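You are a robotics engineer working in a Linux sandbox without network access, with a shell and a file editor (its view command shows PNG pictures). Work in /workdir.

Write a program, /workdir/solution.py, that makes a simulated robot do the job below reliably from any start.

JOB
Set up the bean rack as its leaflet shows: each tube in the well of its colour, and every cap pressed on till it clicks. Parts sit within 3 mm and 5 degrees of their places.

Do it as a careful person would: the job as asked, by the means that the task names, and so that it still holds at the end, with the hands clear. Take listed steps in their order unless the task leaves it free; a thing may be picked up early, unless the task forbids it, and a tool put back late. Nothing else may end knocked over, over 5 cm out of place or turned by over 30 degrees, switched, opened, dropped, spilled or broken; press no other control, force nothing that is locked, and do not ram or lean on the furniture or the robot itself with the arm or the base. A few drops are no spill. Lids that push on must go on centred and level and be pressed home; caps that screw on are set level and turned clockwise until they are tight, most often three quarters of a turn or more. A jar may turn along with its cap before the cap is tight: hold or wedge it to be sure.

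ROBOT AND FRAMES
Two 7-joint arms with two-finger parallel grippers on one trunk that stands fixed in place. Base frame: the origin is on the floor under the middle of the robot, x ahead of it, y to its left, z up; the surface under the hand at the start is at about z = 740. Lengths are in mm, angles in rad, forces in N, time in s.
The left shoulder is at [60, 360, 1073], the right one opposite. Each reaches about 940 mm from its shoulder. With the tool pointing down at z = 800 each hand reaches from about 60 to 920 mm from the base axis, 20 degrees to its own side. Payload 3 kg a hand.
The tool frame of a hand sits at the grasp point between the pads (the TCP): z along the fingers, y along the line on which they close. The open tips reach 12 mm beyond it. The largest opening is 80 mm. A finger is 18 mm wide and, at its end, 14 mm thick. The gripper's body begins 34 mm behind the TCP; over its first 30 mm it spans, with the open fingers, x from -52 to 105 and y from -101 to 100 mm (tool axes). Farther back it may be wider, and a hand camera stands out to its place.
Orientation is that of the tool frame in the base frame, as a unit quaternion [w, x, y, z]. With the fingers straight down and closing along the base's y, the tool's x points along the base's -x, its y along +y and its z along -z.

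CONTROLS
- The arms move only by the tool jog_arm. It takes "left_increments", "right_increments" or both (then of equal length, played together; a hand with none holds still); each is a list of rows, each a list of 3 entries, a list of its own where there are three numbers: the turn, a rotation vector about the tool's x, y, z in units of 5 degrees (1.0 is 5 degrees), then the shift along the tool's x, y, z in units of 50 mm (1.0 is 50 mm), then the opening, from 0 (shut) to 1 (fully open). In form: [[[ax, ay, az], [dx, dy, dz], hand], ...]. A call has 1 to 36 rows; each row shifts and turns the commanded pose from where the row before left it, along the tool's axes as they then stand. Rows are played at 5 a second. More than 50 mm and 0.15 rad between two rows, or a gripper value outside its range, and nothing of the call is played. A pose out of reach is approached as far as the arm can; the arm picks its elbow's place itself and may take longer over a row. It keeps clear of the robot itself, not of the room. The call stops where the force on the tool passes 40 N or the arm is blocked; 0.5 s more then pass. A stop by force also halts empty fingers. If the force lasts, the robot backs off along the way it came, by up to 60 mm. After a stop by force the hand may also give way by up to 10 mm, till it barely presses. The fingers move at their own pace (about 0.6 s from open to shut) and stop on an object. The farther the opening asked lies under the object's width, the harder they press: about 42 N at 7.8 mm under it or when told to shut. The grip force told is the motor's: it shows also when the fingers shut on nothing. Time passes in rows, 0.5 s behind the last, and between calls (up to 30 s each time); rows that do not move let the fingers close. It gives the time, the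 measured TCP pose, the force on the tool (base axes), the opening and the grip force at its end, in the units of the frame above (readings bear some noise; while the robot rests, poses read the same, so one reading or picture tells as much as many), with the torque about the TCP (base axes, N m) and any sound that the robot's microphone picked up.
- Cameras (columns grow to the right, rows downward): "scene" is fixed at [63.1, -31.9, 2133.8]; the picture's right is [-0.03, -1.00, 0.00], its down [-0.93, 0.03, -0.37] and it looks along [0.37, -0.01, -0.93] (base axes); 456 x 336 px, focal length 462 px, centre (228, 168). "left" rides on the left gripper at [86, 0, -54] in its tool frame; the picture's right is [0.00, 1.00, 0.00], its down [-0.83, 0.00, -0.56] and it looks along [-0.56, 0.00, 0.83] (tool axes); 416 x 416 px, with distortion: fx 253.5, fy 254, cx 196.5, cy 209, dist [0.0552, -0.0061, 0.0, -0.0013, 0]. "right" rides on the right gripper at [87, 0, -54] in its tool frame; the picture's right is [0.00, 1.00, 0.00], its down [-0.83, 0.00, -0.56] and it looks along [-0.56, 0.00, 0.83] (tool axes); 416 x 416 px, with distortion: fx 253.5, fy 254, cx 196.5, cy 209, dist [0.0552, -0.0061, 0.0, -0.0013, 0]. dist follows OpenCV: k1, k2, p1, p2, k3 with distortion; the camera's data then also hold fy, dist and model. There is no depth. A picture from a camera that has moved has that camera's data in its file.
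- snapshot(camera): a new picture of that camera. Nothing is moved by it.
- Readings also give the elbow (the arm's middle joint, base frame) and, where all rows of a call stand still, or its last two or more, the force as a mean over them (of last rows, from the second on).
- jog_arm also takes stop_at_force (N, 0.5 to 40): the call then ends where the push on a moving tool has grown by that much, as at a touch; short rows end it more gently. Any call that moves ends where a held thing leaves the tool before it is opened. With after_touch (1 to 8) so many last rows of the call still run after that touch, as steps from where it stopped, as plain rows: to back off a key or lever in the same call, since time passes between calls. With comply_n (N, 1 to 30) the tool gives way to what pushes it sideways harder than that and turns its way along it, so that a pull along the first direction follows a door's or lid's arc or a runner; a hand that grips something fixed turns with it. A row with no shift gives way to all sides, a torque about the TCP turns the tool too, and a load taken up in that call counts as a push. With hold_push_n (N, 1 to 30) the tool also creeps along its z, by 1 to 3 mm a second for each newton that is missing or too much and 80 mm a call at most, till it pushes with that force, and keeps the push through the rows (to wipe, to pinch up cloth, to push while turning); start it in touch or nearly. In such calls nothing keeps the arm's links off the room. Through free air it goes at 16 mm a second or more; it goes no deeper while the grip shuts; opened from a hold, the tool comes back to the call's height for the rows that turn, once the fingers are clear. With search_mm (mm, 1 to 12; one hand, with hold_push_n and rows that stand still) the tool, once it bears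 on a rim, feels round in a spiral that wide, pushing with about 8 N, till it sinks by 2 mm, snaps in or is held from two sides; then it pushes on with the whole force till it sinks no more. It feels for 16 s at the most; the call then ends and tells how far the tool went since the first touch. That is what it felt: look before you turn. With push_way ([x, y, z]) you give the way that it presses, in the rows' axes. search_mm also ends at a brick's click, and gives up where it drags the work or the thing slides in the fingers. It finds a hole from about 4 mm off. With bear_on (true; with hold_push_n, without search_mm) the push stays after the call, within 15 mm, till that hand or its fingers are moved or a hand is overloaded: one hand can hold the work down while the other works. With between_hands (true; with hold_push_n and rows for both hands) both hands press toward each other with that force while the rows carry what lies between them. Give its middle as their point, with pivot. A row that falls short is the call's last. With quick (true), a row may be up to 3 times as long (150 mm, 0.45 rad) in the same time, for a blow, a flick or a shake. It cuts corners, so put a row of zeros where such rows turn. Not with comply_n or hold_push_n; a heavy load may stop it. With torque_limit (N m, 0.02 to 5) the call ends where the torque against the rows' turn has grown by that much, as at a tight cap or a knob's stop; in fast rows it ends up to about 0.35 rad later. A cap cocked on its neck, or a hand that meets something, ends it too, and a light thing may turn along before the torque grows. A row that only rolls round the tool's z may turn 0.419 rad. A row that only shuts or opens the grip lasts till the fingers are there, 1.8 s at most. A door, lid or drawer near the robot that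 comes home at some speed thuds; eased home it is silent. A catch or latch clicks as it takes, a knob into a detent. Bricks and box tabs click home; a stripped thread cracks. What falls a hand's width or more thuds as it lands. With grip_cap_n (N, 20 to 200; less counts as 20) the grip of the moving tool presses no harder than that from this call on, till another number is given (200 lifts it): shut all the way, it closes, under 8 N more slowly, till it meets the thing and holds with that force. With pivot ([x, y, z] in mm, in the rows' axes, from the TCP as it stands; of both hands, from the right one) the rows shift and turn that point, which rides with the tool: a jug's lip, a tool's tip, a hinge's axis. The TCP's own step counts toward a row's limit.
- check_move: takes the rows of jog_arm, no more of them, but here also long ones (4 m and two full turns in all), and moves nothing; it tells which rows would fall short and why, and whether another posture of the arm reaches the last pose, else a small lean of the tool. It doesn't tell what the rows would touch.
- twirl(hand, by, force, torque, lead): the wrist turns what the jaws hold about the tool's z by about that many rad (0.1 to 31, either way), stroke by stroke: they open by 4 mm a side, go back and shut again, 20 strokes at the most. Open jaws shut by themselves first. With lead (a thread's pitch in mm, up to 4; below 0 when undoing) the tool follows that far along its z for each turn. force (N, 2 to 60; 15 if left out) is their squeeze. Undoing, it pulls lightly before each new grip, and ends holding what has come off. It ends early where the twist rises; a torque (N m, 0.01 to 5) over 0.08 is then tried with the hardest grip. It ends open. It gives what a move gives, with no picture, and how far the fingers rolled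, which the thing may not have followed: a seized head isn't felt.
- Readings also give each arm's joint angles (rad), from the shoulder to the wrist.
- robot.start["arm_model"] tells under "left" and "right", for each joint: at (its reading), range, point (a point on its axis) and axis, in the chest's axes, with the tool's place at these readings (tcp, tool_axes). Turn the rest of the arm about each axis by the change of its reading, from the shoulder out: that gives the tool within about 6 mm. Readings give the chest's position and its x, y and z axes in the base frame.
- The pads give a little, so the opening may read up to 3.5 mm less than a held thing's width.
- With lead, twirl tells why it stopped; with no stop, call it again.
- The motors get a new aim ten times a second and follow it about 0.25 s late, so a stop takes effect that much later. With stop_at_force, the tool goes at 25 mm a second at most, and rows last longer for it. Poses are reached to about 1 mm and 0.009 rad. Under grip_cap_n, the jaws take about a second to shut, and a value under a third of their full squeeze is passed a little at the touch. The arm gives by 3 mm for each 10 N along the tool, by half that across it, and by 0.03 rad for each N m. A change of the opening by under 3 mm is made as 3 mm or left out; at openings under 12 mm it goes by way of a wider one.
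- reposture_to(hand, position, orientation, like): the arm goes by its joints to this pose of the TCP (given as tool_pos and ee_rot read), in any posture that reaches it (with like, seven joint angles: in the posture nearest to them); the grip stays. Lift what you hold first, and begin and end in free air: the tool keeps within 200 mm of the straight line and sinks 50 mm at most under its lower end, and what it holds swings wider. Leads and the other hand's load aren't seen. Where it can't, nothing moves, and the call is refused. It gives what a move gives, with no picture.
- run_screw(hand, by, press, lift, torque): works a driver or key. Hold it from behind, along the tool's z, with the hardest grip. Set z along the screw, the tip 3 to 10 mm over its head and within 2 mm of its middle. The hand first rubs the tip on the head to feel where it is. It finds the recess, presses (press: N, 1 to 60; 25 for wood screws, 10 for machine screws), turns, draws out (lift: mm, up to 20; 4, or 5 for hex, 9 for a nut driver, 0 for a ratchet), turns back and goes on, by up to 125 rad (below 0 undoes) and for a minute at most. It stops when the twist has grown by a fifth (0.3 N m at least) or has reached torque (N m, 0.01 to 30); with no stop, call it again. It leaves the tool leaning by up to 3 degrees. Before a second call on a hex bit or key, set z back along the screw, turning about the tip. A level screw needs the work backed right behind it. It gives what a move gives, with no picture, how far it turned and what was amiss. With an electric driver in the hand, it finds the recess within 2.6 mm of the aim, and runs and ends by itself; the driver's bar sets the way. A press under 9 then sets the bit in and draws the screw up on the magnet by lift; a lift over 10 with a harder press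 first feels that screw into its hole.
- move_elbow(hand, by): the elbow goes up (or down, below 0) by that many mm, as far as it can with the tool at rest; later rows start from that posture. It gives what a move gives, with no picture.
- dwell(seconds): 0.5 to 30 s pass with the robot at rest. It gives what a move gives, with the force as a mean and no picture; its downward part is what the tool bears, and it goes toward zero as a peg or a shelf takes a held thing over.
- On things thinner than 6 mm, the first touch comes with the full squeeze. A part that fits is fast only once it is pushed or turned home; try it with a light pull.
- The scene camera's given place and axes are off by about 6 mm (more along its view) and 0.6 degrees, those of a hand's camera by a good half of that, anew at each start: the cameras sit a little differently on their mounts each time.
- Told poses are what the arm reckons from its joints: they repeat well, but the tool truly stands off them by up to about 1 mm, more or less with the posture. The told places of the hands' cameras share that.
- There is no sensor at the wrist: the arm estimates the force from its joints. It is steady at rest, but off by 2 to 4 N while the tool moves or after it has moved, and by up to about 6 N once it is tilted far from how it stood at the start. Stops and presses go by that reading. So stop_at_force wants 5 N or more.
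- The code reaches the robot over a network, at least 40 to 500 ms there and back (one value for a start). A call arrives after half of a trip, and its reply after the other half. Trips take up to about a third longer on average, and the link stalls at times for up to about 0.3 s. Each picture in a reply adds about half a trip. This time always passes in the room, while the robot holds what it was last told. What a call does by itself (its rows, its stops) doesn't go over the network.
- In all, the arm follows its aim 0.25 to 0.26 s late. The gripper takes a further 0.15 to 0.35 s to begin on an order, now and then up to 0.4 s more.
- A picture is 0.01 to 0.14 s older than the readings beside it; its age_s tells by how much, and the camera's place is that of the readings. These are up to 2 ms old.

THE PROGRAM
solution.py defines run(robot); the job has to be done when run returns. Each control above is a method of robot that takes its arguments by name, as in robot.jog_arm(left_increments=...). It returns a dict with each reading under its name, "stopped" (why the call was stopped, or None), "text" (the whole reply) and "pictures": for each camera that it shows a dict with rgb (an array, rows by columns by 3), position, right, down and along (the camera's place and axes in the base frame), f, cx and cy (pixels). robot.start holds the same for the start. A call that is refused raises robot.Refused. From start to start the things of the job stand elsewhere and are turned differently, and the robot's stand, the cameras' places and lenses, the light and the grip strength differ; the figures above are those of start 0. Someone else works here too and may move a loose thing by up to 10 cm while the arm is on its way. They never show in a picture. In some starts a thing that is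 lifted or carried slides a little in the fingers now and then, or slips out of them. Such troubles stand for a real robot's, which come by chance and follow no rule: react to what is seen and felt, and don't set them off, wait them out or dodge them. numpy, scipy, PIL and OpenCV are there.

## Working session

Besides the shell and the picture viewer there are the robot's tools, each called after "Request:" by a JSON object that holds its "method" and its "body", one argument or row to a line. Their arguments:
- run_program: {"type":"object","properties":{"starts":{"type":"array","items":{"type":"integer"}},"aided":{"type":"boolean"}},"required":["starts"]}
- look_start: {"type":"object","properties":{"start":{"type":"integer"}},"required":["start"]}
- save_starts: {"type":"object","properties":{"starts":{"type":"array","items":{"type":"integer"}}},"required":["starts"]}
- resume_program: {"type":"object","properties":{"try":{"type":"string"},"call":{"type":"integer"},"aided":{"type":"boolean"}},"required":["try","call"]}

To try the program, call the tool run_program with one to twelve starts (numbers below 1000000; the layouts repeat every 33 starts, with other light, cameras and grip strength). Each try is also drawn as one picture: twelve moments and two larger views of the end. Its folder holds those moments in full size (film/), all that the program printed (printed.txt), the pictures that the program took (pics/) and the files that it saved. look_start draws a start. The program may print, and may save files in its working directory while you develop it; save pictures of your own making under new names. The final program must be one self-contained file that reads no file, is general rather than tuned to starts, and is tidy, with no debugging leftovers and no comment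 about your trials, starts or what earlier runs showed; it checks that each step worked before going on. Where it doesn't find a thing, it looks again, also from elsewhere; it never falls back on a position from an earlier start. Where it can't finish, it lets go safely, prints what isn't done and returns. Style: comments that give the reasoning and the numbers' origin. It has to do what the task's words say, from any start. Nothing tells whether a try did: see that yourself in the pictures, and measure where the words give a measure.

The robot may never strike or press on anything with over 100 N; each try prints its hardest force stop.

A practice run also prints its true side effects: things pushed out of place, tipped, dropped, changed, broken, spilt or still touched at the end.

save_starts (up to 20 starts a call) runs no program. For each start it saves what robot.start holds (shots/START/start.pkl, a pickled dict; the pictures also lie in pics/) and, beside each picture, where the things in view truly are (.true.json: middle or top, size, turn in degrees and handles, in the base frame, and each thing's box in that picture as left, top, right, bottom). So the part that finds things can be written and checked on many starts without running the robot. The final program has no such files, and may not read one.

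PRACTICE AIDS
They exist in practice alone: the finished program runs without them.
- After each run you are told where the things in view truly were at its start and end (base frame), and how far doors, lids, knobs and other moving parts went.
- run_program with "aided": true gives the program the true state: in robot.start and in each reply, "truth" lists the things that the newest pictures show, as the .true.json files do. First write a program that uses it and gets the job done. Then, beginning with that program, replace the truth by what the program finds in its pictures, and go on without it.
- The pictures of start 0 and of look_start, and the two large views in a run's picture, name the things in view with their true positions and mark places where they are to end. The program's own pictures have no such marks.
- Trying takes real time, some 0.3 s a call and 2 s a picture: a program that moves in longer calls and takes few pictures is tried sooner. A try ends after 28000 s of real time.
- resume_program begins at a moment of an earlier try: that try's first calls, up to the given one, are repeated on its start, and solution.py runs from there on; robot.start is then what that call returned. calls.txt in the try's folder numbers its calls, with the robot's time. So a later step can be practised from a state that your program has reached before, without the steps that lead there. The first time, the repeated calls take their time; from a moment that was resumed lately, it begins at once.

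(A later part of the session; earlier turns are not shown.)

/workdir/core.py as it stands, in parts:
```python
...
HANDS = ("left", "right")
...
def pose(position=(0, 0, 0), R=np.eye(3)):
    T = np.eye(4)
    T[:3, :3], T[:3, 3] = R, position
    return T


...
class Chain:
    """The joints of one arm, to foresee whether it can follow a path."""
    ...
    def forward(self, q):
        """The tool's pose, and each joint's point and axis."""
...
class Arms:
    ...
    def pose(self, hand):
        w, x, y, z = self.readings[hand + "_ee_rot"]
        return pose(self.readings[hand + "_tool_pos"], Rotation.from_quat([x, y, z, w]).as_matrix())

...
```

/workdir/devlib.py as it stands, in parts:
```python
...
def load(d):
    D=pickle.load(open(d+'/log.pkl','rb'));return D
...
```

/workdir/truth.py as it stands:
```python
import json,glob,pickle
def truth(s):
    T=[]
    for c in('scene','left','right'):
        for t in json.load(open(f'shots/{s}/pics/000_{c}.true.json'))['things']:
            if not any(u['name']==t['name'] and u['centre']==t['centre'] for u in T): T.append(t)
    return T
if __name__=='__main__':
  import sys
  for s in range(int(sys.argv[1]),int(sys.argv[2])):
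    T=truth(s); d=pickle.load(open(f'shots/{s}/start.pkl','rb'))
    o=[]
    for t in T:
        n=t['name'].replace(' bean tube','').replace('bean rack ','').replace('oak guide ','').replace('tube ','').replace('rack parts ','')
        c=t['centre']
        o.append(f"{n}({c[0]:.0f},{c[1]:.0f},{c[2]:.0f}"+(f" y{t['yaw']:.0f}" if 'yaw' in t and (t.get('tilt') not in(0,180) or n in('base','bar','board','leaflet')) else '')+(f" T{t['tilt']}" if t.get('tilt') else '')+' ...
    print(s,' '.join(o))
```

```bash
cd /workdir && cat dev_job.py devlib.py sim.py mk_surv.py t8.py mont.py; ls runs runs/016 data
```

```text
import pickle,time,sys,traceback
np.set_printoptions(suppress=True,precision=1,linewidth=200)
LOG=[];JOGS=[];DBG=open('dbg.txt','w',buffering=1)
def dbg(*a): print(*a,file=DBG)
def caller(n=2): return sys._getframe(n).f_code.co_name
def tdesc(T):
    l,y=lean_and_yaw(T);return f"{T[:3,3]} y{y/DEG:.0f} l{lean_of(T)/DEG:.0f}"
_fit=fit
def fit(views,outline,start,*a,**k):
    r=_fit(views,outline,start,*a,**k);c=caller()
    if c in('look_again','see_grip','see_seat','sits','hand_over','check_seats','recheck'):
        F=views[0].tool if c=='see_grip' else np.eye(4)
        dbg(f"    fit {c} v{len(LOG)-1} d{F[:3,:3].T@(r[0]-start)[:3,3]} r{F[:3,:3].T@rotvec(r[0][:3,:3]@start[:3,:3].T)/DEG} sh{r[1]:.2f} n{r[2]}")
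    return r
_lead=foil_end_lead
def foil_end_lead(views,T):
    r=_lead(views,T)
    if caller()!='settle_tube': dbg(f"    lead {caller()} {r:.2f}")
    return r
_hol=hollowness
def hollowness(views,T):
    r=_hol(views,T)
    if caller()!='settle_cap': dbg(f"    hollow {caller()} {r:.2f}")
    return r
class Proxy:
    def __init__(s,robot): s.r=robot;s.start=robot.start;s.Refused=robot.Refused;s.n=0
    def __getattr__(s,name):
        def f(**k):
            s.n+=1
            r=getattr(s.r,name)(**k);s.last=r
            if name!='snapshot':
                h='left' if 'left_increments' in k or k.get('hand')=='left' else 'right'
                if r['stopped'] or r.get('heard') or name!='jog_arm': dbg(f"    #{s.n} {name} {h} {np.array(r[h+'_tool_pos'])} F{np.array(r[h+'_force'])} gap{r[h+'_finger_gap']} {r.get('heard') or ''} {(r['stopped'] or '')[:110]}")
            return r
        return f
_play=Arms.play
def play(self,hand,path,**o):
    q=self.joints(hand);T0=self.aim[hand];r=_play(self,hand,path,**o)
    JOGS.append((hand,q,T0,path,self.joints(hand),r))
    if r=='it fell short': dbg('    SHORT',hand,tdesc(self.pose(hand)),'wanted',tdesc(path[-1]),self.joints(hand))
    return r
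Arms.play=play
class DevJob(Job):
    def look(self,hand):
        reply=self.arms.note(self.robot.snapshot(camera=hand));p=dict(reply['pictures'][hand])
        v=View(p,hand,self.arms.pose(hand),self.arms.gap(hand),self.mounts)
        p['rgb']=cv2.imencode('.png',p['rgb'])[1]
        LOG.append(dict(hand=hand,picture=p,tool=v.tool,gap=self.arms.gap(hand),tag=caller(),truth=reply.get('truth'),call=self.robot.n,mounts=dict(self.mounts),
            parts={x.name:(x.T,x.hand,x.grip,x.seated) for x in self.room.parts}))
        return v
def trace(name):
    f=getattr(Job,name)
    def g(self,*a,**k):
        t=time.process_time()
        dbg(f"{'' if name in('step','survey') else '  '}#{self.robot.n} t{self.arms.readings['clock']:.0f} {name}",*[x.name for x in a if isinstance(x,Part)],*[x for x in a if isinstance(x,str)],*[tdesc(x) for x in a if name=='close_on' and isinstance(x,np.ndarray)])
        try: r=f(self,*a,**k)
        except Exception as e: dbg('  !!',name,repr(e)[:200]);raise
        if name=='close_on': dbg('    gap',self.arms.gap(a[1]),'grip',r[:3,3],'q',self.arms.joints(a[1]))
        if name=='lower': dbg('    ->',r,'left',(self.arms.pose(a[0].hand)-a[1]@inverse(a[0].grip))[:3,3],tdesc(self.arms.pose(a[0].hand)))
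        if name=='survey': dbg('  '+' '.join(f"{x.name[:3]}"+('*' if x.seated else '')+('None' if x.T is None else f"{x.T[:3,3].round().astype(int)}z{x.T[2,2]:.1f}") for x in self.room.parts))
        return r
    setattr(DevJob,name,g)
for n in 'survey step close_on make_room hand_over lower press leave press_again check_seats'.split(): trace(n)
def run(robot):
    job=DevJob(Proxy(robot))
    try:
        job.do();job.finish()
    finally:
        dbg('END calls',job.robot.n,'clock',job.arms.readings['clock'],'pics',len(LOG),'cpu',round(time.process_time()))
        pickle.dump(dict(log=LOG,jogs=JOGS,start={k:v for k,v in robot.start.items() if k!='pictures'}),open('log.pkl','wb'))
import sys,glob,pickle,json,re,time
src=''.join(open(f).read() for f in sorted(glob.glob('/workdir/src/*.py')))
open('/workdir/core.py','w').write(src)
from core import *
import core
np.set_printoptions(suppress=True,precision=1,linewidth=200)
from truth import truth as _truth
def truth(s):
    s%=33;T=_truth(s)
    if s<7: T+= [t for t in _truth(s+33) if not any(u['name']==t['name'] for u in T)]
    return T
def load(d):
    D=pickle.load(open(d+'/log.pkl','rb'));return D
def surveys(): return [(int(d.split('start')[1]),d) for d in sorted(glob.glob('runs/007_*'))]
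def views_of(log,mounts=None):
    m=mounts or {h:np.eye(4) for h in HANDS}
    return [View(l['picture'],l['hand'],l['tool'],l['gap'],m) for l in log],m
def draw(v,items,scale=2):
    im=cv2.resize(v.rgb[...,::-1].astype(np.uint8),None,fx=scale,fy=scale,interpolation=cv2.INTER_CUBIC)
    for outline,T in items:
        for p in outline(inverse(T)[:3]@v.camera[:,3]):
            if len(p[0]):
                q=v.project(apply(T,p[0]));ok=sample(v.free,q)>.99
                for u,o in zip(q,ok):
                    if np.isfinite(u).all(): cv2.circle(im,tuple(np.round(((u+.5)*scale-.5)*8).astype(int)),8,(0,255,0) if o else (0,0,255),-1,cv2.LINE_AA,3)
    return im
def get(T,n): return [t for t in T if t['name'].startswith(n)]
def yawof(v): return np.degrees(np.arctan2(v[1],v[0]))
def run_views(d):
    L=load(d)['log'];V=[]
    for l in L:
        p=dict(l['picture']);p['rgb']=cv2.imdecode(p['rgb'],1);V.append(View(p,l['hand'],l['tool'],l['gap'],l['mounts']))
    return L,V
def room_of(l):
    r=Room()
    for p in r.parts: p.T,p.hand,p.grip,p.seated=l['parts'][p.name]
    return r
# offline: plan the whole job on true layouts, with kinematics only
from devlib import *
from multiprocessing import Pool
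import traceback
def true_room(room,s):
    T=truth(s);tt=get(T,'rack parts')[0]
    room.board=pose((*tt['centre'][:2],BOARD),turn(Z*tt['yaw']*DEG))
    tl=get(T,'bean rack leaf')
    room.leaflet=pose((*tl[0]['centre'][:2],TABLE),turn(Z*tl[0]['yaw']*DEG))@pose((0,-96,0)) if tl else room.board@pose((280,160,-16))
    room.wood=np.ones(GRID.shape[:2],np.float32)
    t=get(T,'bean rack base')[0];R=turn(Z*t['yaw']*DEG)
    if t['tilt']: R=turn(Y*t['tilt']*DEG)@R
    room.base.T=pose(t['centre'],R)@pose((0,6,-13.5))
    t=get(T,'oak')[0];room.bar.T=pose(t['centre'],turn(Z*t['yaw']*DEG))@pose(Z*5)
    for u in room.tubes:
        t=get(T,u.colour+' bean')[0];u.T=pose(t['centre'],axes(heading((t['yaw']-90)*DEG),Z) if t['tilt']>45 else np.eye(3))
    for u,t in zip(room.caps,get(T,'tube cap')):
        R=np.eye(3)
        if t['tilt']>150: R=turn(np.pi*X)
        elif t['tilt']>10:
            l=apply(inverse(room.board),t['centre']);k=(np.abs(l[:2])-BOARD_HALF).argmax();o=room.board[:3,k]*np.sign(l[k])
            R=axes(Z+np.tan(t['tilt']*DEG)*o,o)
        u.T=pose(t['centre'],R)
class Fake:
    def __init__(s,start): s.start=start
def desc(tool):
    l,y=lean_and_yaw(tool);return f"y{y/DEG:.0f}l{lean_of(tool)/DEG:.0f}"
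def one(s):
    st=pickle.load(open(f'shots/{s}/start.pkl','rb'));a=Arms(Fake(st));room=Room();true_room(room,s);P=Planner(a,room);out=[];t00=time.time();flag=''
    def play(h,path):
        tr=a.chain[h].follow(a.joints(h),path)
        if tr is None: raise Trouble('follow')
        a.readings[h+'_joint angles']=tr[-1];a.aim[h]=path[-1]
    home={}
    def park(h):
        if distance(a.aim[h],PARK[h])>5:
            r,_=P.route(h,P.state(h),PARK[h],80,room.solids())
            if r is None: out.append('NOPARK'+str(a.joints(h))+desc(a.aim[h]));a.aim[h]=PARK[h];a.readings[h+'_joint angles']=home[h];return
            play(h,r)
        u=home.setdefault(h,a.joints(h))
        if np.abs(a.joints(h)-u).max()>0.5: a.readings[h+'_joint angles']=u;out.append('R')
    try:
        for h in HANDS: park(h)
        for p in room.parts:
            t0=time.time()
            places=P.sites() if p is room.base else [(0,room.seat_of(p)@k) for k in p.spins()]
            m=P.pick(p,places)
            if m is None:
                out.append(p.name[:3]+':NOPICK');flag='!!';p.T=places[0][1];continue
            h=m.hand;park(OTHER[h]);play(h,m.route);play(h,segment(a.aim[h],m.tool,30));p.grip=inverse(m.tool)@p.T;p.hand=h
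            o=f"{p.name[:3]}:{h[0].upper()}{desc(m.tool)}c{m.cost:.0f}"+('n' if m.opening-p.width<10 else '')+(f"x{abs(inverse(p.grip)[0,3]):.0f}" if p is room.bar else '')
            m=P.put(p,places,h,P.state(h),p.grip)
            if m is None:
                m=P.handover(p,places)
                if m is None: out.append(o+'>NOHAND');flag='!!';p.T=places[0][1];p.hand=None;play(h,segment(a.aim[h],shifted(a.aim[h],Z*100),30));continue
                play(h,m.route[0]);g=h;h=m.hand;play(h,m.route[1]);play(h,segment(a.aim[h],m.tool,30))
                o+=f">[{desc(a.aim[g])} {desc(m.tool)}c{m.cost:.0f}]"
                p.grip=inverse(m.tool)@a.aim[g]@p.grip;p.hand=h;play(g,segment(a.aim[g],a.aim[g]@pose(-Z*HOVER),30));park(g)
                m=P.put(p,places,h,P.state(h),p.grip)
            play(h,m.route);play(h,segment(a.aim[h],m.tool,30));p.T=m.tool@p.grip;p.hand=None;p.seated=True
            play(h,segment(m.tool,shifted(m.tool,Z*75),30))
            out.append(o+f">{desc(m.tool)}c{m.cost:.0f}"+(f"@{p.T[0,3]:.0f},{p.T[1,3]:.0f}" if p is room.base else '')+(f"({time.time()-t0:.0f}s)" if time.time()-t0>6 else ''))
    except Exception as e: out.append('EXC '+traceback.format_exc()[-400:]);flag='!!'
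    return flag,f"{s}{flag} {time.time()-t00:.0f}s "+' '.join(out)
if __name__=='__main__':
    cv2.setNumThreads(1);S=[int(x) for x in sys.argv[1].split(',')] if sys.argv[1]!='all' else range(33)
    R=Pool(2).map(one,S,1);open('data/sim.txt','w').write('\n'.join(r[1] for r in R))
    for f,r in R:
        if f or len(sys.argv)>2: print(r)
# keep one survey per distinct rack state, for offline tests
from devlib import *
out=[]
for d in sys.argv[2:]:
    L=load(d)['log'];k=0;seen=set()
    while k<len(L):
        n=k
        while n<len(L) and L[n]['tag'] in('tour','<listcomp>'): n+=1
        if n-k>=16 and k>0:
            T={}
            for l in L[k:k+16]:
                for t in l['truth'] or []: T[(t['name'],tuple(np.round(np.array(t['centre'])/4)))]=t
            key=tuple(sorted((a,tuple(np.round(np.array(b)/5))) for a,b in T if 'tube' in a))
            if key not in seen: seen.add(key);out.append(dict(name=d[-7:]+f':{k}',log=L[k:k+16],truth=list(T.values())))
        k=max(n,k+1)
pickle.dump(out,open(sys.argv[1],'wb'));print(len(out))
from devlib import *
from multiprocessing import Pool
S=pickle.load(open('data/rack_surv.pkl','rb'))
def mk(L):
    V=[]
    for l in L:
        p=dict(l['picture']);p['rgb']=cv2.imdecode(p['rgb'],1);V.append(View(p,l['hand'],l['tool'],l['gap'],l['mounts']))
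    return V
def one(k):
    s=S[k];V=mk(s['log']);t0=time.time();b=find_base(V[:14],rack_outline);tb=get(s['truth'],'bean rack base')[0]
    o=f"{s['name']} tubes{sum('bean tube' in t['name'] and 797<t['centre'][2]<802 for t in s['truth'])} caps{sum('cap' in t['name'] and t['centre'][2]>830 for t in s['truth'])} "
    return o+('None' if b is None else str(apply(b,[0,-6,13.5])-tb['centre']))+f' {time.time()-t0:.1f}s {list(map(float,DBG[-1]))}'
if __name__=='__main__':
    cv2.setNumThreads(1)
    for r in Pool(2).map(one,range(len(S))): print(r)
import sys,cv2,numpy as np
def mont(files,out,cols,scale=1,crop=None):
    ims=[]
    for f in files:
        im=cv2.imread(f) if isinstance(f,str) else f
        if crop: im=im[crop[1]:crop[3],crop[0]:crop[2]]
        im=cv2.resize(im,None,fx=scale,fy=scale,interpolation=cv2.INTER_CUBIC)
        ims.append(im)
    h=max(i.shape[0] for i in ims);w=max(i.shape[1] for i in ims)
    rows=(len(ims)+cols-1)//cols
    M=np.zeros((rows*h,cols*w,3),np.uint8)
    for k,i in enumerate(ims):
        M[k//cols*h:k//cols*h+i.shape[0],k%cols*w:k%cols*w+i.shape[1]]=i
    cv2.imwrite(out,M)
if __name__=='__main__':
    mont(sys.argv[4:],sys.argv[1],int(sys.argv[2]),float(sys.argv[3]))
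data:
cal.pkl
rack_surv.pkl
sim.txt

runs:
002_start1
004_start0
005_start7
006_start5
007_start34
007_start35
007_start36
007_start38
007_start41
007_start42
007_start45
007_start46
007_start48
007_start49
007_start53
007_start59
008_start0
009_start0
010_start0
010_start1
010_start2
011_start1
011_start2
012_start0
013_start0
014_start0
015_start0
016_start0
016_start1
016_start4ls: cannot access 'runs/016': No such file or directory
```

```bash
cd /workdir && ls runs/016_start1 | head; wc -l runs/016_*/dbg.txt; cut -c1-170 runs/016_start1/dbg.txt | head -150
```

```text
calls.txt
dbg.txt
film
film.png
log.pkl
pics
printed.txt
solution.py
   168 runs/016_start0/dbg.txt
  1433 runs/016_start1/dbg.txt
   510 runs/016_start4/dbg.txt
  2111 total
#0 t0 survey
  bas[693   7 774]z1.0 gui[564   1 774]z1.0 red[478 132 788]z1.0 yel[749 195 802]z1.0 gre[520 219 803]z1.0 blu[753 280 803]z1.0 pur[440 -36 754]z-0.0 cap[ 497 -197  756]z
#30 t56 step base
    fit look_again v14 d[-0.  -0.2  0.4] r[ 0.1 -0.  -0. ] sh0.91 n197
  #33 t78 close_on base left [693.    6.5 782.3] y-65 l1
    #36 jog_arm left [692.3   6.3 780. ] F[1.3 0.8 1.8] gap58.0  stopped in row 6 (left hand): the force on the tool changed by as much as was asked; the commanded pose n
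    gap 45.8 grip [0.  0.  6.8] q [ 0.5  0.9  0.1  1.4 -0.1  0.8 -0.6]
    fit see_grip v15 d[-0.5  0.1  0. ] r[-0.1 -0.1 -0. ] sh0.96 n158
    fit see_grip v15 d[-0.7  0.1  0. ] r[-0.1 -0.1 -0. ] sh0.99 n158
  #41 t96 lower base
    #43 jog_arm left [318.4   1.3 765.9] F[  2.   -0.8 -15.2] gap45.8  stopped in row 6 (left hand): the force on the tool changed by as much as was asked; the commanded 
    -> True left [-0.6  1.1  2.3] [318.4   1.3 765.9] y-90 l0
    fit look_again v16 d[-1.   0.9  1.5] r[ 0.1 -0.2 -0.3] sh0.87 n197
#46 t102 step guide bar
    fit look_again v17 d[-0.1 -0.7  0. ] r[-0.1 -0.  -0.1] sh0.95 n132
  #48 t105 close_on guide bar left [564.   -0.2 770.7] y-90 l1
    gap 45.2 grip [ 0.9  0.  -3.4] q [ 0.4  0.7  0.2  1.9 -0.2  0.6 -0.8]
    fit see_grip v18 d[ 0.4 -0.1 -0.3] r[-0.1 -0.   0. ] sh0.65 n80
    fit see_grip v18 d[ 0.6 -0.1 -0.5] r[-0.2  0.   0. ] sh0.69 n80
    fit see_seat v19 d[-0.8 -0.3 -0. ] r[-0.1 -0.   0.2] sh0.55 n132
  #57 t121 lower guide bar
    #59 jog_arm left [318.   -0.8 797.7] F[1.4 0.8 0.4] gap45.2  stopped in row 14 (left hand): the force on the tool changed by as much as was asked; the commanded pose 
    -> True left [0.6 0.1 1.1] [318.   -0.8 797.7] y-90 l0
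    fit sits v20 d[0.5 0.1 0.7] r[ 0.   0.1 -0.2] sh0.78 n130
#62 t129 step red tube
    fit look_again v21 d[ 0.  -0.1 -0.7] r[-0.1 -0.1 -3.9] sh0.85 n73
  #64 t133 close_on red tube left [478.2 131.8 819.5] y-119 l0
    gap 29.9 grip [ 0.1  0.  32.5] q [ 0.3  0.3  0.2  2.5 -0.1  0.4 -1.5]
    fit see_grip v22 d[0.3 0.1 0.1] r[-0.4 -0.  -0. ] sh0.97 n60
    fit see_grip v22 d[0.5 0.1 0. ] r[-0.5 -0.2  0. ] sh0.97 n60
    fit see_seat v22 d[0.4 0.7 0.7] r[ 0.  -0.1 -0.2] sh0.73 n97
  #70 t144 lower red tube
    #72 jog_arm left [317.3 -99.  831.3] F[ 0.3  0.3 -0.2] gap29.9  stopped in row 32 (left hand): the force on the tool changed by as much as was asked; the commanded po
    -> True left [-0.1  0.5 -0.5] [317.3 -99.  831.3] y-100 l0
    fit sits v23 d[-0.  -0.8 -2.8] r[-0.3 -0.3 -0. ] sh0.62 n32
#75 t157 step yellow tube
    fit look_again v24 d[ 0.4 -0.9  0.4] r[0.  0.1 6.8] sh0.85 n73
  #77 t162 close_on yellow tube left [749.3 193.8 835.1] y-75 l0
    gap 29.9 grip [-1.1  0.  31.6] q [ 0.1  0.8  0.1  1.5 -0.1  0.8 -1. ]
    fit see_grip v25 d[ 0.1  0.1 -0.2] r[-0.2 -0.2  0. ] sh0.95 n63
    fit see_grip v25 d[ 0.1  0.1 -0.3] r[-0.3 -0.2  0. ] sh0.97 n63
    fit see_seat v25 d[ 0.6 -0.  -0.3] r[-0.  -0.1 -0. ] sh0.85 n116
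  #83 t174 lower yellow tube
    #85 jog_arm left [317.6 -48.  830.4] F[3.3 1.7 2.2] gap29.9  stopped in row 32 (left hand): the force on the tool changed by as much as was asked; the commanded pose 
    -> True left [-0.3  0.2  0. ] [317.6 -48.  830.4] y-97 l0
    fit sits v26 d[-0.1  0.9  1.1] r[-0.5  0.6 -0. ] sh0.61 n31
#88 t186 step green tube
    fit look_again v27 d[ 0.5  0.2 -0.3] r[  0.1  -0.1 -15.5] sh0.88 n73
    fit look_again v28 d[-0.   0.  -0.2] r[ 0.  -0.1 -6.2] sh0.86 n73
  #92 t192 close_on green tube left [520.8 219.2 835.2] y-57 l0
    gap 29.6 grip [-0.4  0.  31.9] q [ 0.2  0.3  0.1  2.5 -0.1  0.4 -0.7]
    fit see_grip v29 d[-0.3 -0.5 -0.3] r[ 0.1 -0.1 -0. ] sh0.85 n65
    fit see_grip v29 d[-0.3 -0.6 -0.5] r[ 0.1  0.1 -0. ] sh0.86 n65
    fit see_seat v29 d[-0.3  0.1 -0.2] r[ 0.  -0.1 -0. ] sh0.69 n127
  #98 t202 lower green tube
    #100 jog_arm left [319.1   1.7 830.6] F[2.  2.1 1.8] gap29.6  stopped in row 31 (left hand): the force on the tool changed by as much as was asked; the commanded pose
    -> True left [0.9 0.2 0.1] [319.1   1.7 830.6] y-95 l0
    fit sits v30 d[0.6 1.7 4. ] r[-0.6  0.8 -0. ] sh0.71 n31
  !! step Trouble('the green tube does not seem to sit right')
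#103 t214 survey
  #136 t278 check_seats
    fit check_seats v46 d[-0.7  0.5 -0.7] r[ 0.3  0.3 -0.1] sh0.62 n1348
    fit sits v46 d[-0.2  0.3 -0.3] r[ 0.2  0.7 -0.1] sh0.67 n876
    fit sits v46 d[-0.1  0.5 -1.5] r[-0.1 -1.  -0. ] sh0.69 n179
    fit sits v46 d[-0.2  0.2 -1.2] r[-0.  -0.1 -0. ] sh0.64 n198
    fit sits v46 d[ 0.   0.4 -0.9] r[0.4 0.6 0. ] sh0.67 n213
    fit sits v46 d[ 0.  -1.2 -0.3] r[-0.5  0.1  0. ] sh0.01 n238
    fit sits v46 d[ 0.9 -3.4 -3.7] r[ 1.4  0.2 -0. ] sh0.01 n203
    fit sits v46 d[-3.8 -1.9 -6.7] r[-5.5 -5.6  0. ] sh0.47 n305
    fit sits v46 d[  5.7  -1.3 -10.9] r[-0.1  8.2  0.1] sh0.38 n354
    fit sits v46 d[ 2.9  1.1 -9. ] r[-10.2   7.5   0.1] sh0.41 n333
  bas*[319   1 759]z1.0 gui*[318   1 801]z1.0 red*[318 -99 799]z1.0 yel*[318 -49 799]z1.0 gre*[319   1 799]z1.0 blu[754 280 803]z1.0 pur[440 -36 754]z-0.0 cap[ 603 -277  
#136 t278 step blue tube
    fit look_again v47 d[ 0.7 -0.2 -0.8] r[-0.   0.2 23.3] sh0.86 n73
    fit look_again v48 d[-0.1 -0.4 -0.4] r[-0.   0.1 28.5] sh0.90 n73
    fit look_again v49 d[ 0.3  0.1 -0.5] r[-0.   0.1 15.1] sh0.90 n73
    fit look_again v50 d[ 0.  -0.3 -0.4] r[0.  0.1 4.4] sh0.90 n73
  #145 t299 close_on blue tube left [754.7 278.7 833.5] y-21 l0
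    gap 29.9 grip [ 0.9  0.  32.7] q [ 0.1  0.8  0.   1.6 -0.   0.8 -0.2]
    fit see_grip v51 d[-0.5  0.3 -0.8] r[-0.   0.2 -0. ] sh0.68 n62
    fit see_grip v51 d[ 0.1  0.2 -2.1] r[-0.1  0.1 -0. ] sh0.92 n62
    fit see_seat v51 d[-0.5  0.3 -0.2] r[ 0.1  0.  -0.2] sh0.72 n118
  #151 t311 lower blue tube
    #153 jog_arm left [317.2  50.1 829.8] F[0.8 1.5 0.8] gap29.9  stopped in row 32 (left hand): the force on the tool changed by as much as was asked; the commanded pose
    -> True left [-0.7 -0.2 -0.3] [317.2  50.1 829.8] y-93 l0
    fit sits v52 d[-1.   1.   2.2] r[-0.3 -0.4 -0. ] sh0.61 n31
#156 t323 step purple tube
    fit look_again v53 d[-0.6 -0.6 -0.1] r[ 0.1 -0.1 -0.2] sh0.85 n46
    lead look_again 0.18
  #158 t326 close_on purple tube left [439.4 -36.4 753.9] y-146 l0
    gap 28.3 grip [-0.8  0.   0.2] q [ 0.4  0.6  0.3  2.2 -0.5  0.4 -1.4]
  #162 t333 hand_over purple tube
    fit see_grip v54 d[ 0.2 -0.2 -0.4] r[ 0.  -0.1 -0. ] sh0.80 n20
    fit see_grip v54 d[ 1.1 -0.2 -0.9] r[ 0.   0.2 -0.1] sh0.80 n20
    lead hand_over 0.18
    fit hand_over v55 d[ 0.2  3.2 -0.9] r[-0.5  0.1  0.1] sh0.96 n50
  #166 t345 close_on purple tube right [ 480.6  -18.8 1003.8] y90 l44
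    gap 29.4 grip [-0.2  0.  32.2] q [ 1.3 -0.  -0.7  2.4  1.2  0.7 -1.9]
    #173 reposture_to left [ 399.9  430.2 1079.8] F[1.4 1.9 0.2] gap80.1  
    fit see_grip v56 d[ 0.2  0.2 -0.9] r[ 0.1 -0.7  0. ] sh0.85 n62
    fit see_grip v56 d[ 0.3  0.2 -1.2] r[-0.  -0.5 -0. ] sh0.97 n62
    fit see_seat v56 d[ 0.6 -0.4  0.3] r[-0.  -0.2  0.1] sh0.87 n63
  #175 t362 lower purple tube
    #177 jog_arm right [319.6 100.4 829.9] F[ 0.9 -1.1  0.2] gap29.4  stopped in row 32 (right hand): the force on the tool changed by as much as was asked; the commanded
    -> True left [ 1.  -1.1 -0.8] [319.6 100.4 829.9] y104 l1
    fit sits v57 d[-0.7  0.6 -5.3] r[-0.3  2.   0. ] sh0.56 n32
  !! step Trouble('the purple tube does not seem to sit right')
#180 t374 survey
    #182 reposture_to right [ 400.2 -429.9 1080.3] F[-1.1 -1.2 -0.5] gap80.1  
  #215 t442 check_seats
    fit check_seats v73 d[-1.3  0.6 -1.8] r[ 0.5  0.2 -0.4] sh0.56 n1352
    fit sits v73 d[-0.3 -0.  -0.1] r[ 0.1  1.4 -0.1] sh0.58 n890
    fit sits v73 d[ 0.4  0.6 -1.4] r[-0.2 -0.7 -0. ] sh0.69 n179
    fit sits v73 d[-0.   0.5 -1.2] r[-0.1  0.4 -0. ] sh0.62 n198
    fit sits v73 d[-0.3  0.8 -0.9] r[0.7 0.6 0. ] sh0.67 n212
    fit sits v73 d[-1.4  0.8 -0.9] r[0.2 0.9 0. ] sh0.49 n233
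    fit sits v73 d[ 0.3 -0.2 -0.6] r[1.  0.4 0. ] sh0.60 n203
    fit sits v73 d[-3.9 -1.9 -6.8] r[-4.7 -5.3 -0. ] sh0.45 n304
    fit sits v73 d[  5.5  -0.6 -10.5] r[-1.9  8.8  0.2] sh0.41 n354
    fit sits v73 d[ 2.6  2.4 -8.4] r[-6.2  9.5  0.1] sh0.42 n327
    fit sits v73 d[ 2.4  2.5 -7.9] r[-3.2  9.9 -0. ] sh0.42 n326
  #237 t495 check_seats
    fit check_seats v83 d[-1.3 -0.4 -0.2] r[ 1.1  0.2 -0.3] sh0.54 n1890
    fit sits v83 d[-0.2 -0.1  0.1] r[ 0.2  1.2 -0.1] sh0.57 n1295
    fit sits v83 d[-0.3  0.5 -1.4] r[-0.1  0.4 -0. ] sh0.64 n258
    fit sits v83 d[-0.1  0.6 -1.2] r[ 0.   0.5 -0. ] sh0.55 n291
    fit sits v83 d[-0.3  1.  -0.7] r[ 1.2  1.  -0. ] sh0.58 n271
    fit sits v83 d[-1.2  0.8 -0.7] r[0.4 0.9 0. ] sh0.45 n325
    fit sits v83 d[ 0.3 -0.4 -0.3] r[0.8 0.5 0. ] sh0.55 n289
    fit sits v83 d[ 2.4 -1.7 -8.5] r[7.6 8.1 0. ] sh0.42 n474
    fit sits v83 d[  3.8   0.4 -10.9] r[-2.6  8.8  0.1] sh0.39 n455
    fit sits v83 d[ 0.9  2.5 -8.4] r[-8.3  9.8  0.1] sh0.44 n505
  bas*[319   0 759]z1.0 gui*[318   0 801]z1.0 red*[318 -99 799]z1.0 yel[318 -49 798]z1.0 gre*[318   1 799]z1.0 bluNone pur*[319 100 799]z1.0 cap[ 603 -276  765]z1.0 cap[ 
#237 t495 step yellow tube
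    fit look_again v84 d[ 0.4  0.7 -0.4] r[ -0.1   0.  -10.2] sh0.80 n65
    fit look_again v85 d[ 0.1 -0.3  0.2] r[-0.1 -0.  -1.1] sh0.76 n67
  #241 t510 close_on yellow tube right [318.5 -48.5 830.7] y97 l0
    gap 29.6 grip [ 0.7  0.  33.8] q [ 0.4  0.1  0.4  2.7 -0.2  0.3 -0.7]
    fit see_grip v86 d[ 0.  -0.  -0.6] r[ 0.3 -0.5 -0. ] sh0.89 n61
    fit see_grip v86 d[-0.  -0.  -0.7] r[ 0.4 -0.3 -0. ] sh0.97 n61
    fit see_seat v86 d[ 0.4  0.9 -0.5] r[-0.1 -0.1 -0.2] sh0.65 n103
  #247 t519 lower yellow tube
    #249 jog_arm right [318.3 -47.3 832.1] F[-0.3 -1.  -0.6] gap29.4  stopped in row 32 (right hand): the force on the tool changed by as much as was asked; the commanded
    -> True left [ 0.2  0.5 -0.4] [318.3 -47.3 832.1] y94 l0
    fit sits v87 d[-0.1  0.  -1.8] r[0.3 0.  0. ] sh0.45 n31
  !! step Trouble('the yellow tube does not seem to sit right')
#252 t531 survey
  #286 t597 check_seats
    fit check_seats v103 d[-0.5  0.3 -0. ] r[ 0.4  0.5 -0.1] sh0.57 n1360
    fit sits v103 d[-0.4  0.1  0. ] r[ 0.1  2.7 -0. ] sh0.60 n891
```

```bash
cd /workdir && grep -n -A16 "step cap" runs/016_start0/dbg.txt | cut -c1-175 | head -100; cat runs/016_start0/printed.txt | head -20
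```

```text
Looking again, as the green tube does not seem to sit right
Looking again, as the guide bar is not where it was
Looking again, as the guide bar is not where it was
Looking again, as the guide bar is not where it was
Looking again, as the guide bar is not where it was
Looking again, as the guide bar is not where it was
Looking again, as there is no way to take the green tube
Not done: guide bar, red tube, yellow tube, green tube, blue tube, purple tube, cap for the red tube, cap for the yellow tube, cap for the green tube, cap for the blue tube, cap for the purple tube
```

View /workdir/runs/016_start0/film.png

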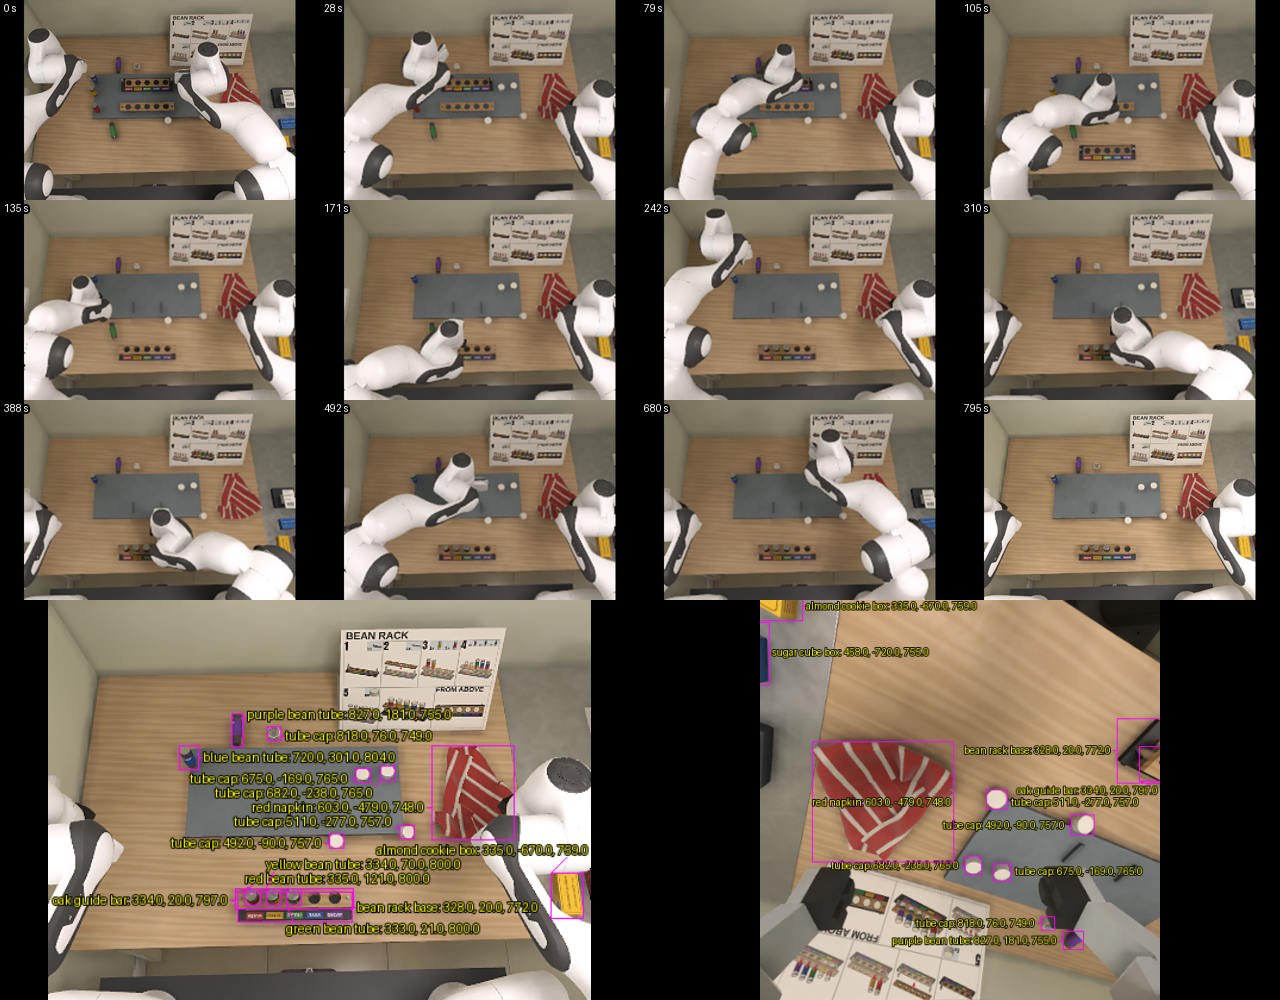

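```bash
cd /workdir && grep -A17 "step cap" runs/016_start4/dbg.txt | cut -c1-185 | head -110
```

```text
(no output)
```

```bash
cd /workdir && grep -A17 "step cap" runs/016_start1/dbg.txt | cut -c1-185 | head -120
```

```text
#1496 t3356 step cap for the red tube
    fit look_again v647 d[ 0.1  0.2 -1.2] r[-0.  -0.  -0.1] sh0.98 n58
    hollow look_again -0.08
  #1498 t3369 close_on cap for the red tube right [ 602.9 -276.1  769.3] y30 l0
    gap 35.1 grip [-3.7  0.   8.7] q [-0.3  0.6  0.4  2.2 -0.5  0.5  0. ]
    fit see_grip v648 d[-0.9  0.   0.5] r[-0.2 -0.6 -0. ] sh0.78 n40
    fit see_grip v648 d[-0.1  0.1 -0.3] r[-0.1  2.6 -0. ] sh0.90 n39
    fit see_seat v648 d[ 1.  -0.  -0.4] r[-0.5 -0.5  0. ] sh0.88 n64
  #1504 t3381 lower cap for the red tube
    #1506 jog_arm right [ 316.  -103.   850.7] F[-1.9 -1.7  2.6] gap34.8  stopped in row 15 (right hand): the force on the tool changed by as much as was asked; the commanded pose now 
    -> True left [-0.3 -0.1  1.7] [ 316.  -103.   850.7] y90 l1
  #1506 t3386 press right
    #1511 jog_arm right [ 317.1 -101.4  848.8] F[-3.2 -5.9 19.7] gap34.8 snap 
    fit sits v649 d[-0.5  0.5 -1.2] r[7.8 0.7 0.1] sh0.71 n56
#1515 t3395 step cap for the yellow tube
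    fit look_again v650 d[ 0.2  0.4 -1.1] r[0.  0.1 1. ] sh0.98 n58
    hollow look_again -0.07
  #1517 t3401 close_on cap for the yellow tube right [ 494.3 -196.3  761.8] y179 l24
    gap 34.8 grip [-0.4  0.   8. ] q [-0.6  0.7  0.8  2.4 -2.1  0.5 -1.2]
    fit see_grip v651 d[-0.1 -0.  -1.3] r[-0.1  0.8  0. ] sh0.69 n36
    fit see_grip v651 d[ 1.3 -0.2 -2.8] r[ 0.1  2.1 -0. ] sh0.94 n36
    fit see_seat v651 d[ 0.5 -0.3  0.3] r[-0.7 -0.2 -0. ] sh0.77 n61
  #1523 t3413 lower cap for the yellow tube
    #1525 jog_arm right [317.4 -49.9 848.8] F[-2.3 -0.1  2.9] gap34.8  stopped in row 13 (right hand): the force on the tool changed by as much as was asked; the commanded pose now 
    -> True left [ 0.5 -0.2  2. ] [317.4 -49.9 848.8] y117 l13
  #1525 t3419 press right
    #1532 jog_arm right [318.  -49.1 847. ] F[-3.5 -4.5 24. ] gap34.8 snap 
    fit sits v652 d[-0.5  1.8 -1.4] r[-2.4  1.  -0. ] sh0.93 n58
#1536 t3430 step cap for the purple tube
    fit look_again v653 d[ 0.4 -0.4 -0.9] r[ 0.1 -0.   0.1] sh0.98 n58
    hollow look_again -0.07
  #1538 t3434 close_on cap for the purple tube right [ 697.9 -183.3  769.6] y60 l0
    gap 35.1 grip [0.8 0.  4.5] q [ 0.   0.8  0.3  1.7 -0.3  0.7 -0.6]
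    fit see_grip v654 d[-0.4 -0.   0. ] r[0. 2. 0.] sh1.00 n34
    fit see_grip v654 d[-0.2  0.  -0.1] r[0.  2.6 0. ] sh1.00 n34
    fit see_seat v654 d[ 0.6  0.1 -0.9] r[-1.1  0.1  0. ] sh0.78 n64
  #1544 t3446 lower cap for the purple tube
    #1546 jog_arm right [318.5 102.2 846.7] F[-1.  -0.8  3.2] gap35.1  stopped in row 15 (right hand): the force on the tool changed by as much as was asked; the commanded pose now 
    -> True left [0.3 0.6 1.3] [318.5 102.2 846.7] y104 l1
  #1546 t3452 press right
    fit sits v655 d[-0.2  1.4 -0.1] r[-2.5 -0.8 -0. ] sh0.95 n57
#1558 t3464 step cap for the purple tube
  #1558 t3464 press_again cap for the purple tube
    #1561 jog_arm right [316.8 104.5 864.7] F[-1.8 -1.1  1.2] gap0.0  stopped in row 11 (right hand): the force on the tool changed by as much as was asked; the commanded pose now 
  #1561 t3471 press right
#1571 t3482 step cap for the purple tube
  #1571 t3482 press_again cap for the purple tube
    #1574 jog_arm right [318.  103.9 864.3] F[-1.8 -0.6  3.4] gap0.0  stopped in row 12 (right hand): the force on the tool changed by as much as was asked; the commanded pose now 
  #1574 t3488 press right
    #1584 jog_arm right [317.6 103.7 921.7] F[-0.9  0.2  0.9] gap0.0 snap 
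  #1588 t3505 check_seats
    fit check_seats v657 d[ 0.3  1.  -0.4] r[ 0.  0. -0.] sh0.42 n254
    fit sits v657 d[-0.2 -0.1 -0.4] r[ 0.1  2.4 -0. ] sh0.45 n254
    fit sits v657 d[ 0.1  0.1 -1.7] r[ 0.5 -0.3 -0. ] sh0.58 n48
    fit sits v657 d[-0.5  0.5 -0.7] r[-0.4 -0.4 -0. ] sh0.59 n66
    fit sits v657 d[-0.  -0.  -1.4] r[ 0.4  0.1 -0. ] sh0.68 n66
    fit sits v657 d[-1.   0.1 -1.2] r[0.5 1.  0. ] sh0.62 n66
    fit sits v657 d[-0.5 -0.2  1.5] r[-0.1  0.4 -0. ] sh0.69 n62
    fit sits v657 d[ 0.7 -0.3 -0.3] r[-1.5  0.1 -0. ] sh0.91 n67
    fit sits v657 d[ 2.  -0.8 -2.1] r[-0.1  0.2 -0. ] sh0.98 n117
    fit sits v657 d[ 5.  -0.2 -9.6] r[-0.5  9.   0. ] sh0.53 n118
    fit sits v657 d[ 4.8  1.9 -9.7] r[-1.4  7.5  0. ] sh0.41 n118
    fit sits v657 d[ 2.5  1.7 -3.3] r[ 0.2 -0.4  0. ] sh0.96 n91
--
#2376 t5334 step cap for the green tube
  !! step Trouble('the cap for the green tube was not found')
#2376 t5334 survey
  #2410 t5413 check_seats
    fit check_seats v1037 d[ 0.7  0.2 -0.9] r[ 0.2  0.1 -0.4] sh0.28 n1560
    fit sits v1037 d[-1.2  0.4  0.5] r[0.1 1.2 0.4] sh0.55 n865
    fit sits v1037 d[ 0.2  0.5 -1.3] r[ 1.  -0.4  0. ] sh0.51 n179
    fit sits v1037 d[-0.6  0.9 -0.9] r[ 1.2 -0.2  0. ] sh0.52 n199
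    fit sits v1037 d[-1.7  0.  -0.4] r[0.2 0.7 0. ] sh0.61 n211
    fit sits v1037 d[-2.5  0.2 -0.5] r[ 0.   1.3 -0. ] sh0.51 n233
    fit sits v1037 d[-1.6  0.8  0.8] r[-0.8  1.2  0. ] sh0.49 n197
    fit sits v1037 d[ 3.3  1.7 -8.2] r[-2.5 10.6 -0. ] sh0.44 n332
  #2432 t5467 check_seats
    fit check_seats v1047 d[-0.8  0.7 -1.2] r[ 0.4  0.1 -0.3] sh0.51 n1882
    fit sits v1047 d[-0.2  0.2 -0.1] r[ 0.2  0.4 -0. ] sh0.50 n1266
    fit sits v1047 d[ 0.  -0.1 -2.1] r[-0.4 -0.8 -0. ] sh0.43 n264
    fit sits v1047 d[-0.4  0.9 -1.7] r[ 0.7 -0.6  0. ] sh0.42 n286
    fit sits v1047 d[-1.1  0.2 -1.1] r[0.7 0.5 0. ] sh0.52 n271
```

```bash
cd /workdir && grep -h SHORT runs/016_*/dbg.txt | sort | uniq -c | sort -rn | head -8; python3 -c "
import pickle,numpy as np
s=pickle.load(open('shots/0/start.pkl','rb'));print(np.round(s['arm_model']['left']['range'],2).tolist())"; grep -c . runs/016_start4/calls.txt; grep -n -i "short" runs/016_start4/calls.txt | head -3 | cut -c1-400; sed -n 1,3p runs/016_start4/calls.txt | cut -c1-300; cat runs/016_start4/printed.txt | head
```

```text
      1     SHORT right [334.2 -78.5 946.6] y0 l1 wanted [338.7 -78.  935. ] y-0 l0 [ 0.4 -0.3  0.4  2.7  0.2  0.7  0.7]
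      1     SHORT right [268.5 -66.1 946.8] y-0 l1 wanted [270.8 -63.7 934.7] y-1 l0 [ 0.4 -0.4  0.6  2.8  0.3  0.7  0.7]
      1     SHORT right [268.3  65.3 945.9] y-0 l1 wanted [270.9  66.4 934.1] y-1 l0 [ 0.4 -0.   0.7  2.5  0.1  0.7  1.1]
      1     SHORT right [265.5  64.3 944.9] y1 l1 wanted [272.4  66.4 934.8] y-0 l0 [ 0.1 -0.1  1.   2.5  0.1  0.7  1. ]
[[-2.86, 2.86], [-1.73, 1.73], [-2.86, 2.86], [0.1, 3.04], [-2.86, 2.86], [-0.58, 3.12], [-3.65, 2.08]]
1083
1 3.0 s jog_arm
2 5.9 s jog_arm
3 6.4 s snapshot
Looking again, as there is no way to take the blue tube
Looking again, as there is no way to take the blue tube
Looking again, as the blue tube does not seem to sit right
Looking again, as the guide bar is not where it was
Looking again, as the guide bar is not where it was
Looking again, as the yellow tube was not found
Looking again, as the guide bar is not where it was
Looking again, as the yellow tube was not found
Looking again, as the yellow tube was not found
Looking again, as the yellow tube was not found
```

```bash
cd /workdir && cat > /tmp/a.py <<'E'
import sys;sys.path.insert(0,'/workdir')
from devlib import *
D=load('runs/016_start0');L=D['log']
print([ (k,l['hand'][0],l['call'],l['tool'][:3,3].round(1).tolist()) for k,l in enumerate(L) if 30<k<64 and l['hand']=='right'])
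st=D['start'];chest=pose(st["chest position"],np.array(st["chest axes"]).T);C={h:Chain(st['arm_model'][h],chest) for h in HANDS}
J=D['jogs']
for k,(h,q,T0,path,q1,r) in enumerate(J):
    if r=='it fell short':
        for h,q,T0,path,q1,r in J[k-2:k+1]:
            print(h,len(path),T0[:3,3],path[-1][:3,3],C[h].forward(q1)[0][:3,3],q1,r)
        print([T[:3,3].round().tolist() for T in path[-6:]])
E
python3 /tmp/a.py; grep -n -B3 -A3 SHORT runs/016_start0/dbg.txt | cut -c1-200
```

```text
[(31, 'r', 112, [333.6, 20.9, 908.2]), (39, 'r', 130, [419.8, -229.9, 1080.0]), (40, 'r', 132, [690.5, -260.0, 1039.5]), (41, 'r', 134, [680.6, -279.6, 1019.9]), (42, 'r', 136, [559.6, -120.3, 1020.0]), (43, 'r', 138, [499.9, -110.3, 989.8]), (44, 'r', 140, [559.8, -20.1, 989.1]), (45, 'r', 142, [640.0, -160.2, 1019.8]), (46, 'r', 144, [257.2, 60.2, 931.7]), (47, 'r', 146, [256.2, -69.7, 925.5]), (48, 'r', 148, [380.5, -52.4, 898.9]), (56, 'r', 166, [419.8, -230.2, 1080.2]), (57, 'r', 168, [690.8, -260.8, 1039.7]), (58, 'r', 170, [680.4, -280.8, 1020.0]), (59, 'r', 172, [559.8, -120.6, 1020.4]), (60, 'r', 174, [499.6, -110.4, 990.6]), (61, 'r', 176, [559.6, -20.6, 990.8]), (62, 'r', 178, [639.7, -160.7, 1020.4]), (63, 'r', 180, [255.0, 56.9, 935.0])]
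```

```bash
cd /workdir && sed -i "s/016_start0/016_start4/; s/^print(\[ (k.*$//" /tmp/a.py && python3 /tmp/a.py | head -20;  grep -n -B3 -A3 SHORT runs/016_start4/dbg.txt | cut -c1-200 | head -30
```

```text
right 11 [560. -20. 990.] [ 640. -160. 1020.] [ 637.7 -156.1 1027.3] [ 0.2  0.2  0.2  1.9 -0.   1.   1.3] None
right 14 [ 640. -160. 1020.] [339.1  52.  937.6] [333.5  50.6 947.5] [ 0.5  0.   0.5  2.4 -0.   0.7  1. ] None
right 8 [339.1  52.  937.6] [338.7 -78.  935. ] [334.4 -78.4 947.1] [ 0.4 -0.3  0.4  2.7  0.2  0.7  0.7] it fell short
[[339.0, 19.0, 937.0], [339.0, -13.0, 936.0], [339.0, -45.0, 936.0], [339.0, -78.0, 935.0], [339.0, -78.0, 935.0], [339.0, -78.0, 935.0]]
395-    fit look_again v351 d[0.  0.1 0. ] r[ 0.1 -0.   8.9] sh0.77 n65
396-  !! step Trouble('there is no way to take the yellow tube')
397-#815 t2113 survey
398:    SHORT right [334.2 -78.5 946.6] y0 l1 wanted [338.7 -78.  935. ] y-0 l0 [ 0.4 -0.3  0.4  2.7  0.2  0.7  0.7]
399-  !! survey Trouble('the right arm was stopped on its way: it fell short')
400-#847 t2190 survey
401-  #881 t2268 check_seats
```

```bash
cd /workdir && cat > /tmp/a.py <<'E'
import sys;sys.path.insert(0,'/workdir')
from devlib import *
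D=load('runs/016_start4');L=D['log']
for l in L:
    if 800<l['call']<850 and l['hand']=='right' or 876<l['call']<884: print(l['call'],l['hand'],l['tag'],l['tool'][:3,3])
E
python3 /tmp/a.py; sed -n 385,396p runs/016_start4/dbg.txt | cut -c1-200
```

```text
802 right tour [ 519.6 -298.1 1049. ]
804 right tour [332.6  54.6 942.7]
806 right tour [334.9 -75.3 943.6]
832 right tour [ 419.5 -228.1 1089.6]
834 right tour [ 689.9 -256.1 1046.7]
836 right tour [ 679.4 -276.5 1027.3]
838 right tour [ 557.7 -117.9 1028.2]
840 right tour [ 497.3 -108.7  998.8]
842 right tour [555.8 -18.2 997.4]
844 right tour [ 637.6 -156.7 1027.6]
846 right tour [333.3  51.3 947.6]
877 right tour [ 640.2 -159.8 1020.7]
879 right tour [338.1  55.6 934.6]
881 right tour [339.7 -74.8 934.8]
    fit sits v347 d[-0.5 -0.4 -0.7] r[-0.  0. -0.] sh0.56 n335
    fit sits v347 d[-0.4 -0.1 -0.8] r[-0.5  0.2 -0. ] sh0.33 n326
    fit sits v347 d[ 0.4  0.9 -0.1] r[-0.7  0.3  0. ] sh0.02 n261
    fit sits v347 d[ 0.3  4.6 -5.5] r[0.2 8.8 0.1] sh0.42 n455
    fit sits v347 d[ 1.7  3.  -6.6] r[-0.5  9.6 -0. ] sh0.38 n545
  bas*[384  -9 759]z1.0 gui*[384  -9 801]z1.0 red*[384  91 799]z1.0 yel[383  41 799]z1.0 gre*[383 -10 799]z1.0 bluNone pur[689 183 803]z1.0 cap[ 548 -143  756]z0.8 cap[ 657 -286  765]z1.0 cap[ 585 -23
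#806 t2085 step yellow tube
    fit look_again v348 d[-0.6 -0.1 -0.2] r[ 0.1 -0.  18.4] sh0.78 n65
    fit look_again v349 d[ 0.3 -0.3 -0.3] r[ 0.1 -0.  16.6] sh0.80 n66
    fit look_again v350 d[-0.2  0.1 -0.2] r[ 0.1 -0.  10.9] sh0.81 n64
    fit look_again v351 d[0.  0.1 0. ] r[ 0.1 -0.   8.9] sh0.77 n65
  !! step Trouble('there is no way to take the yellow tube')
```

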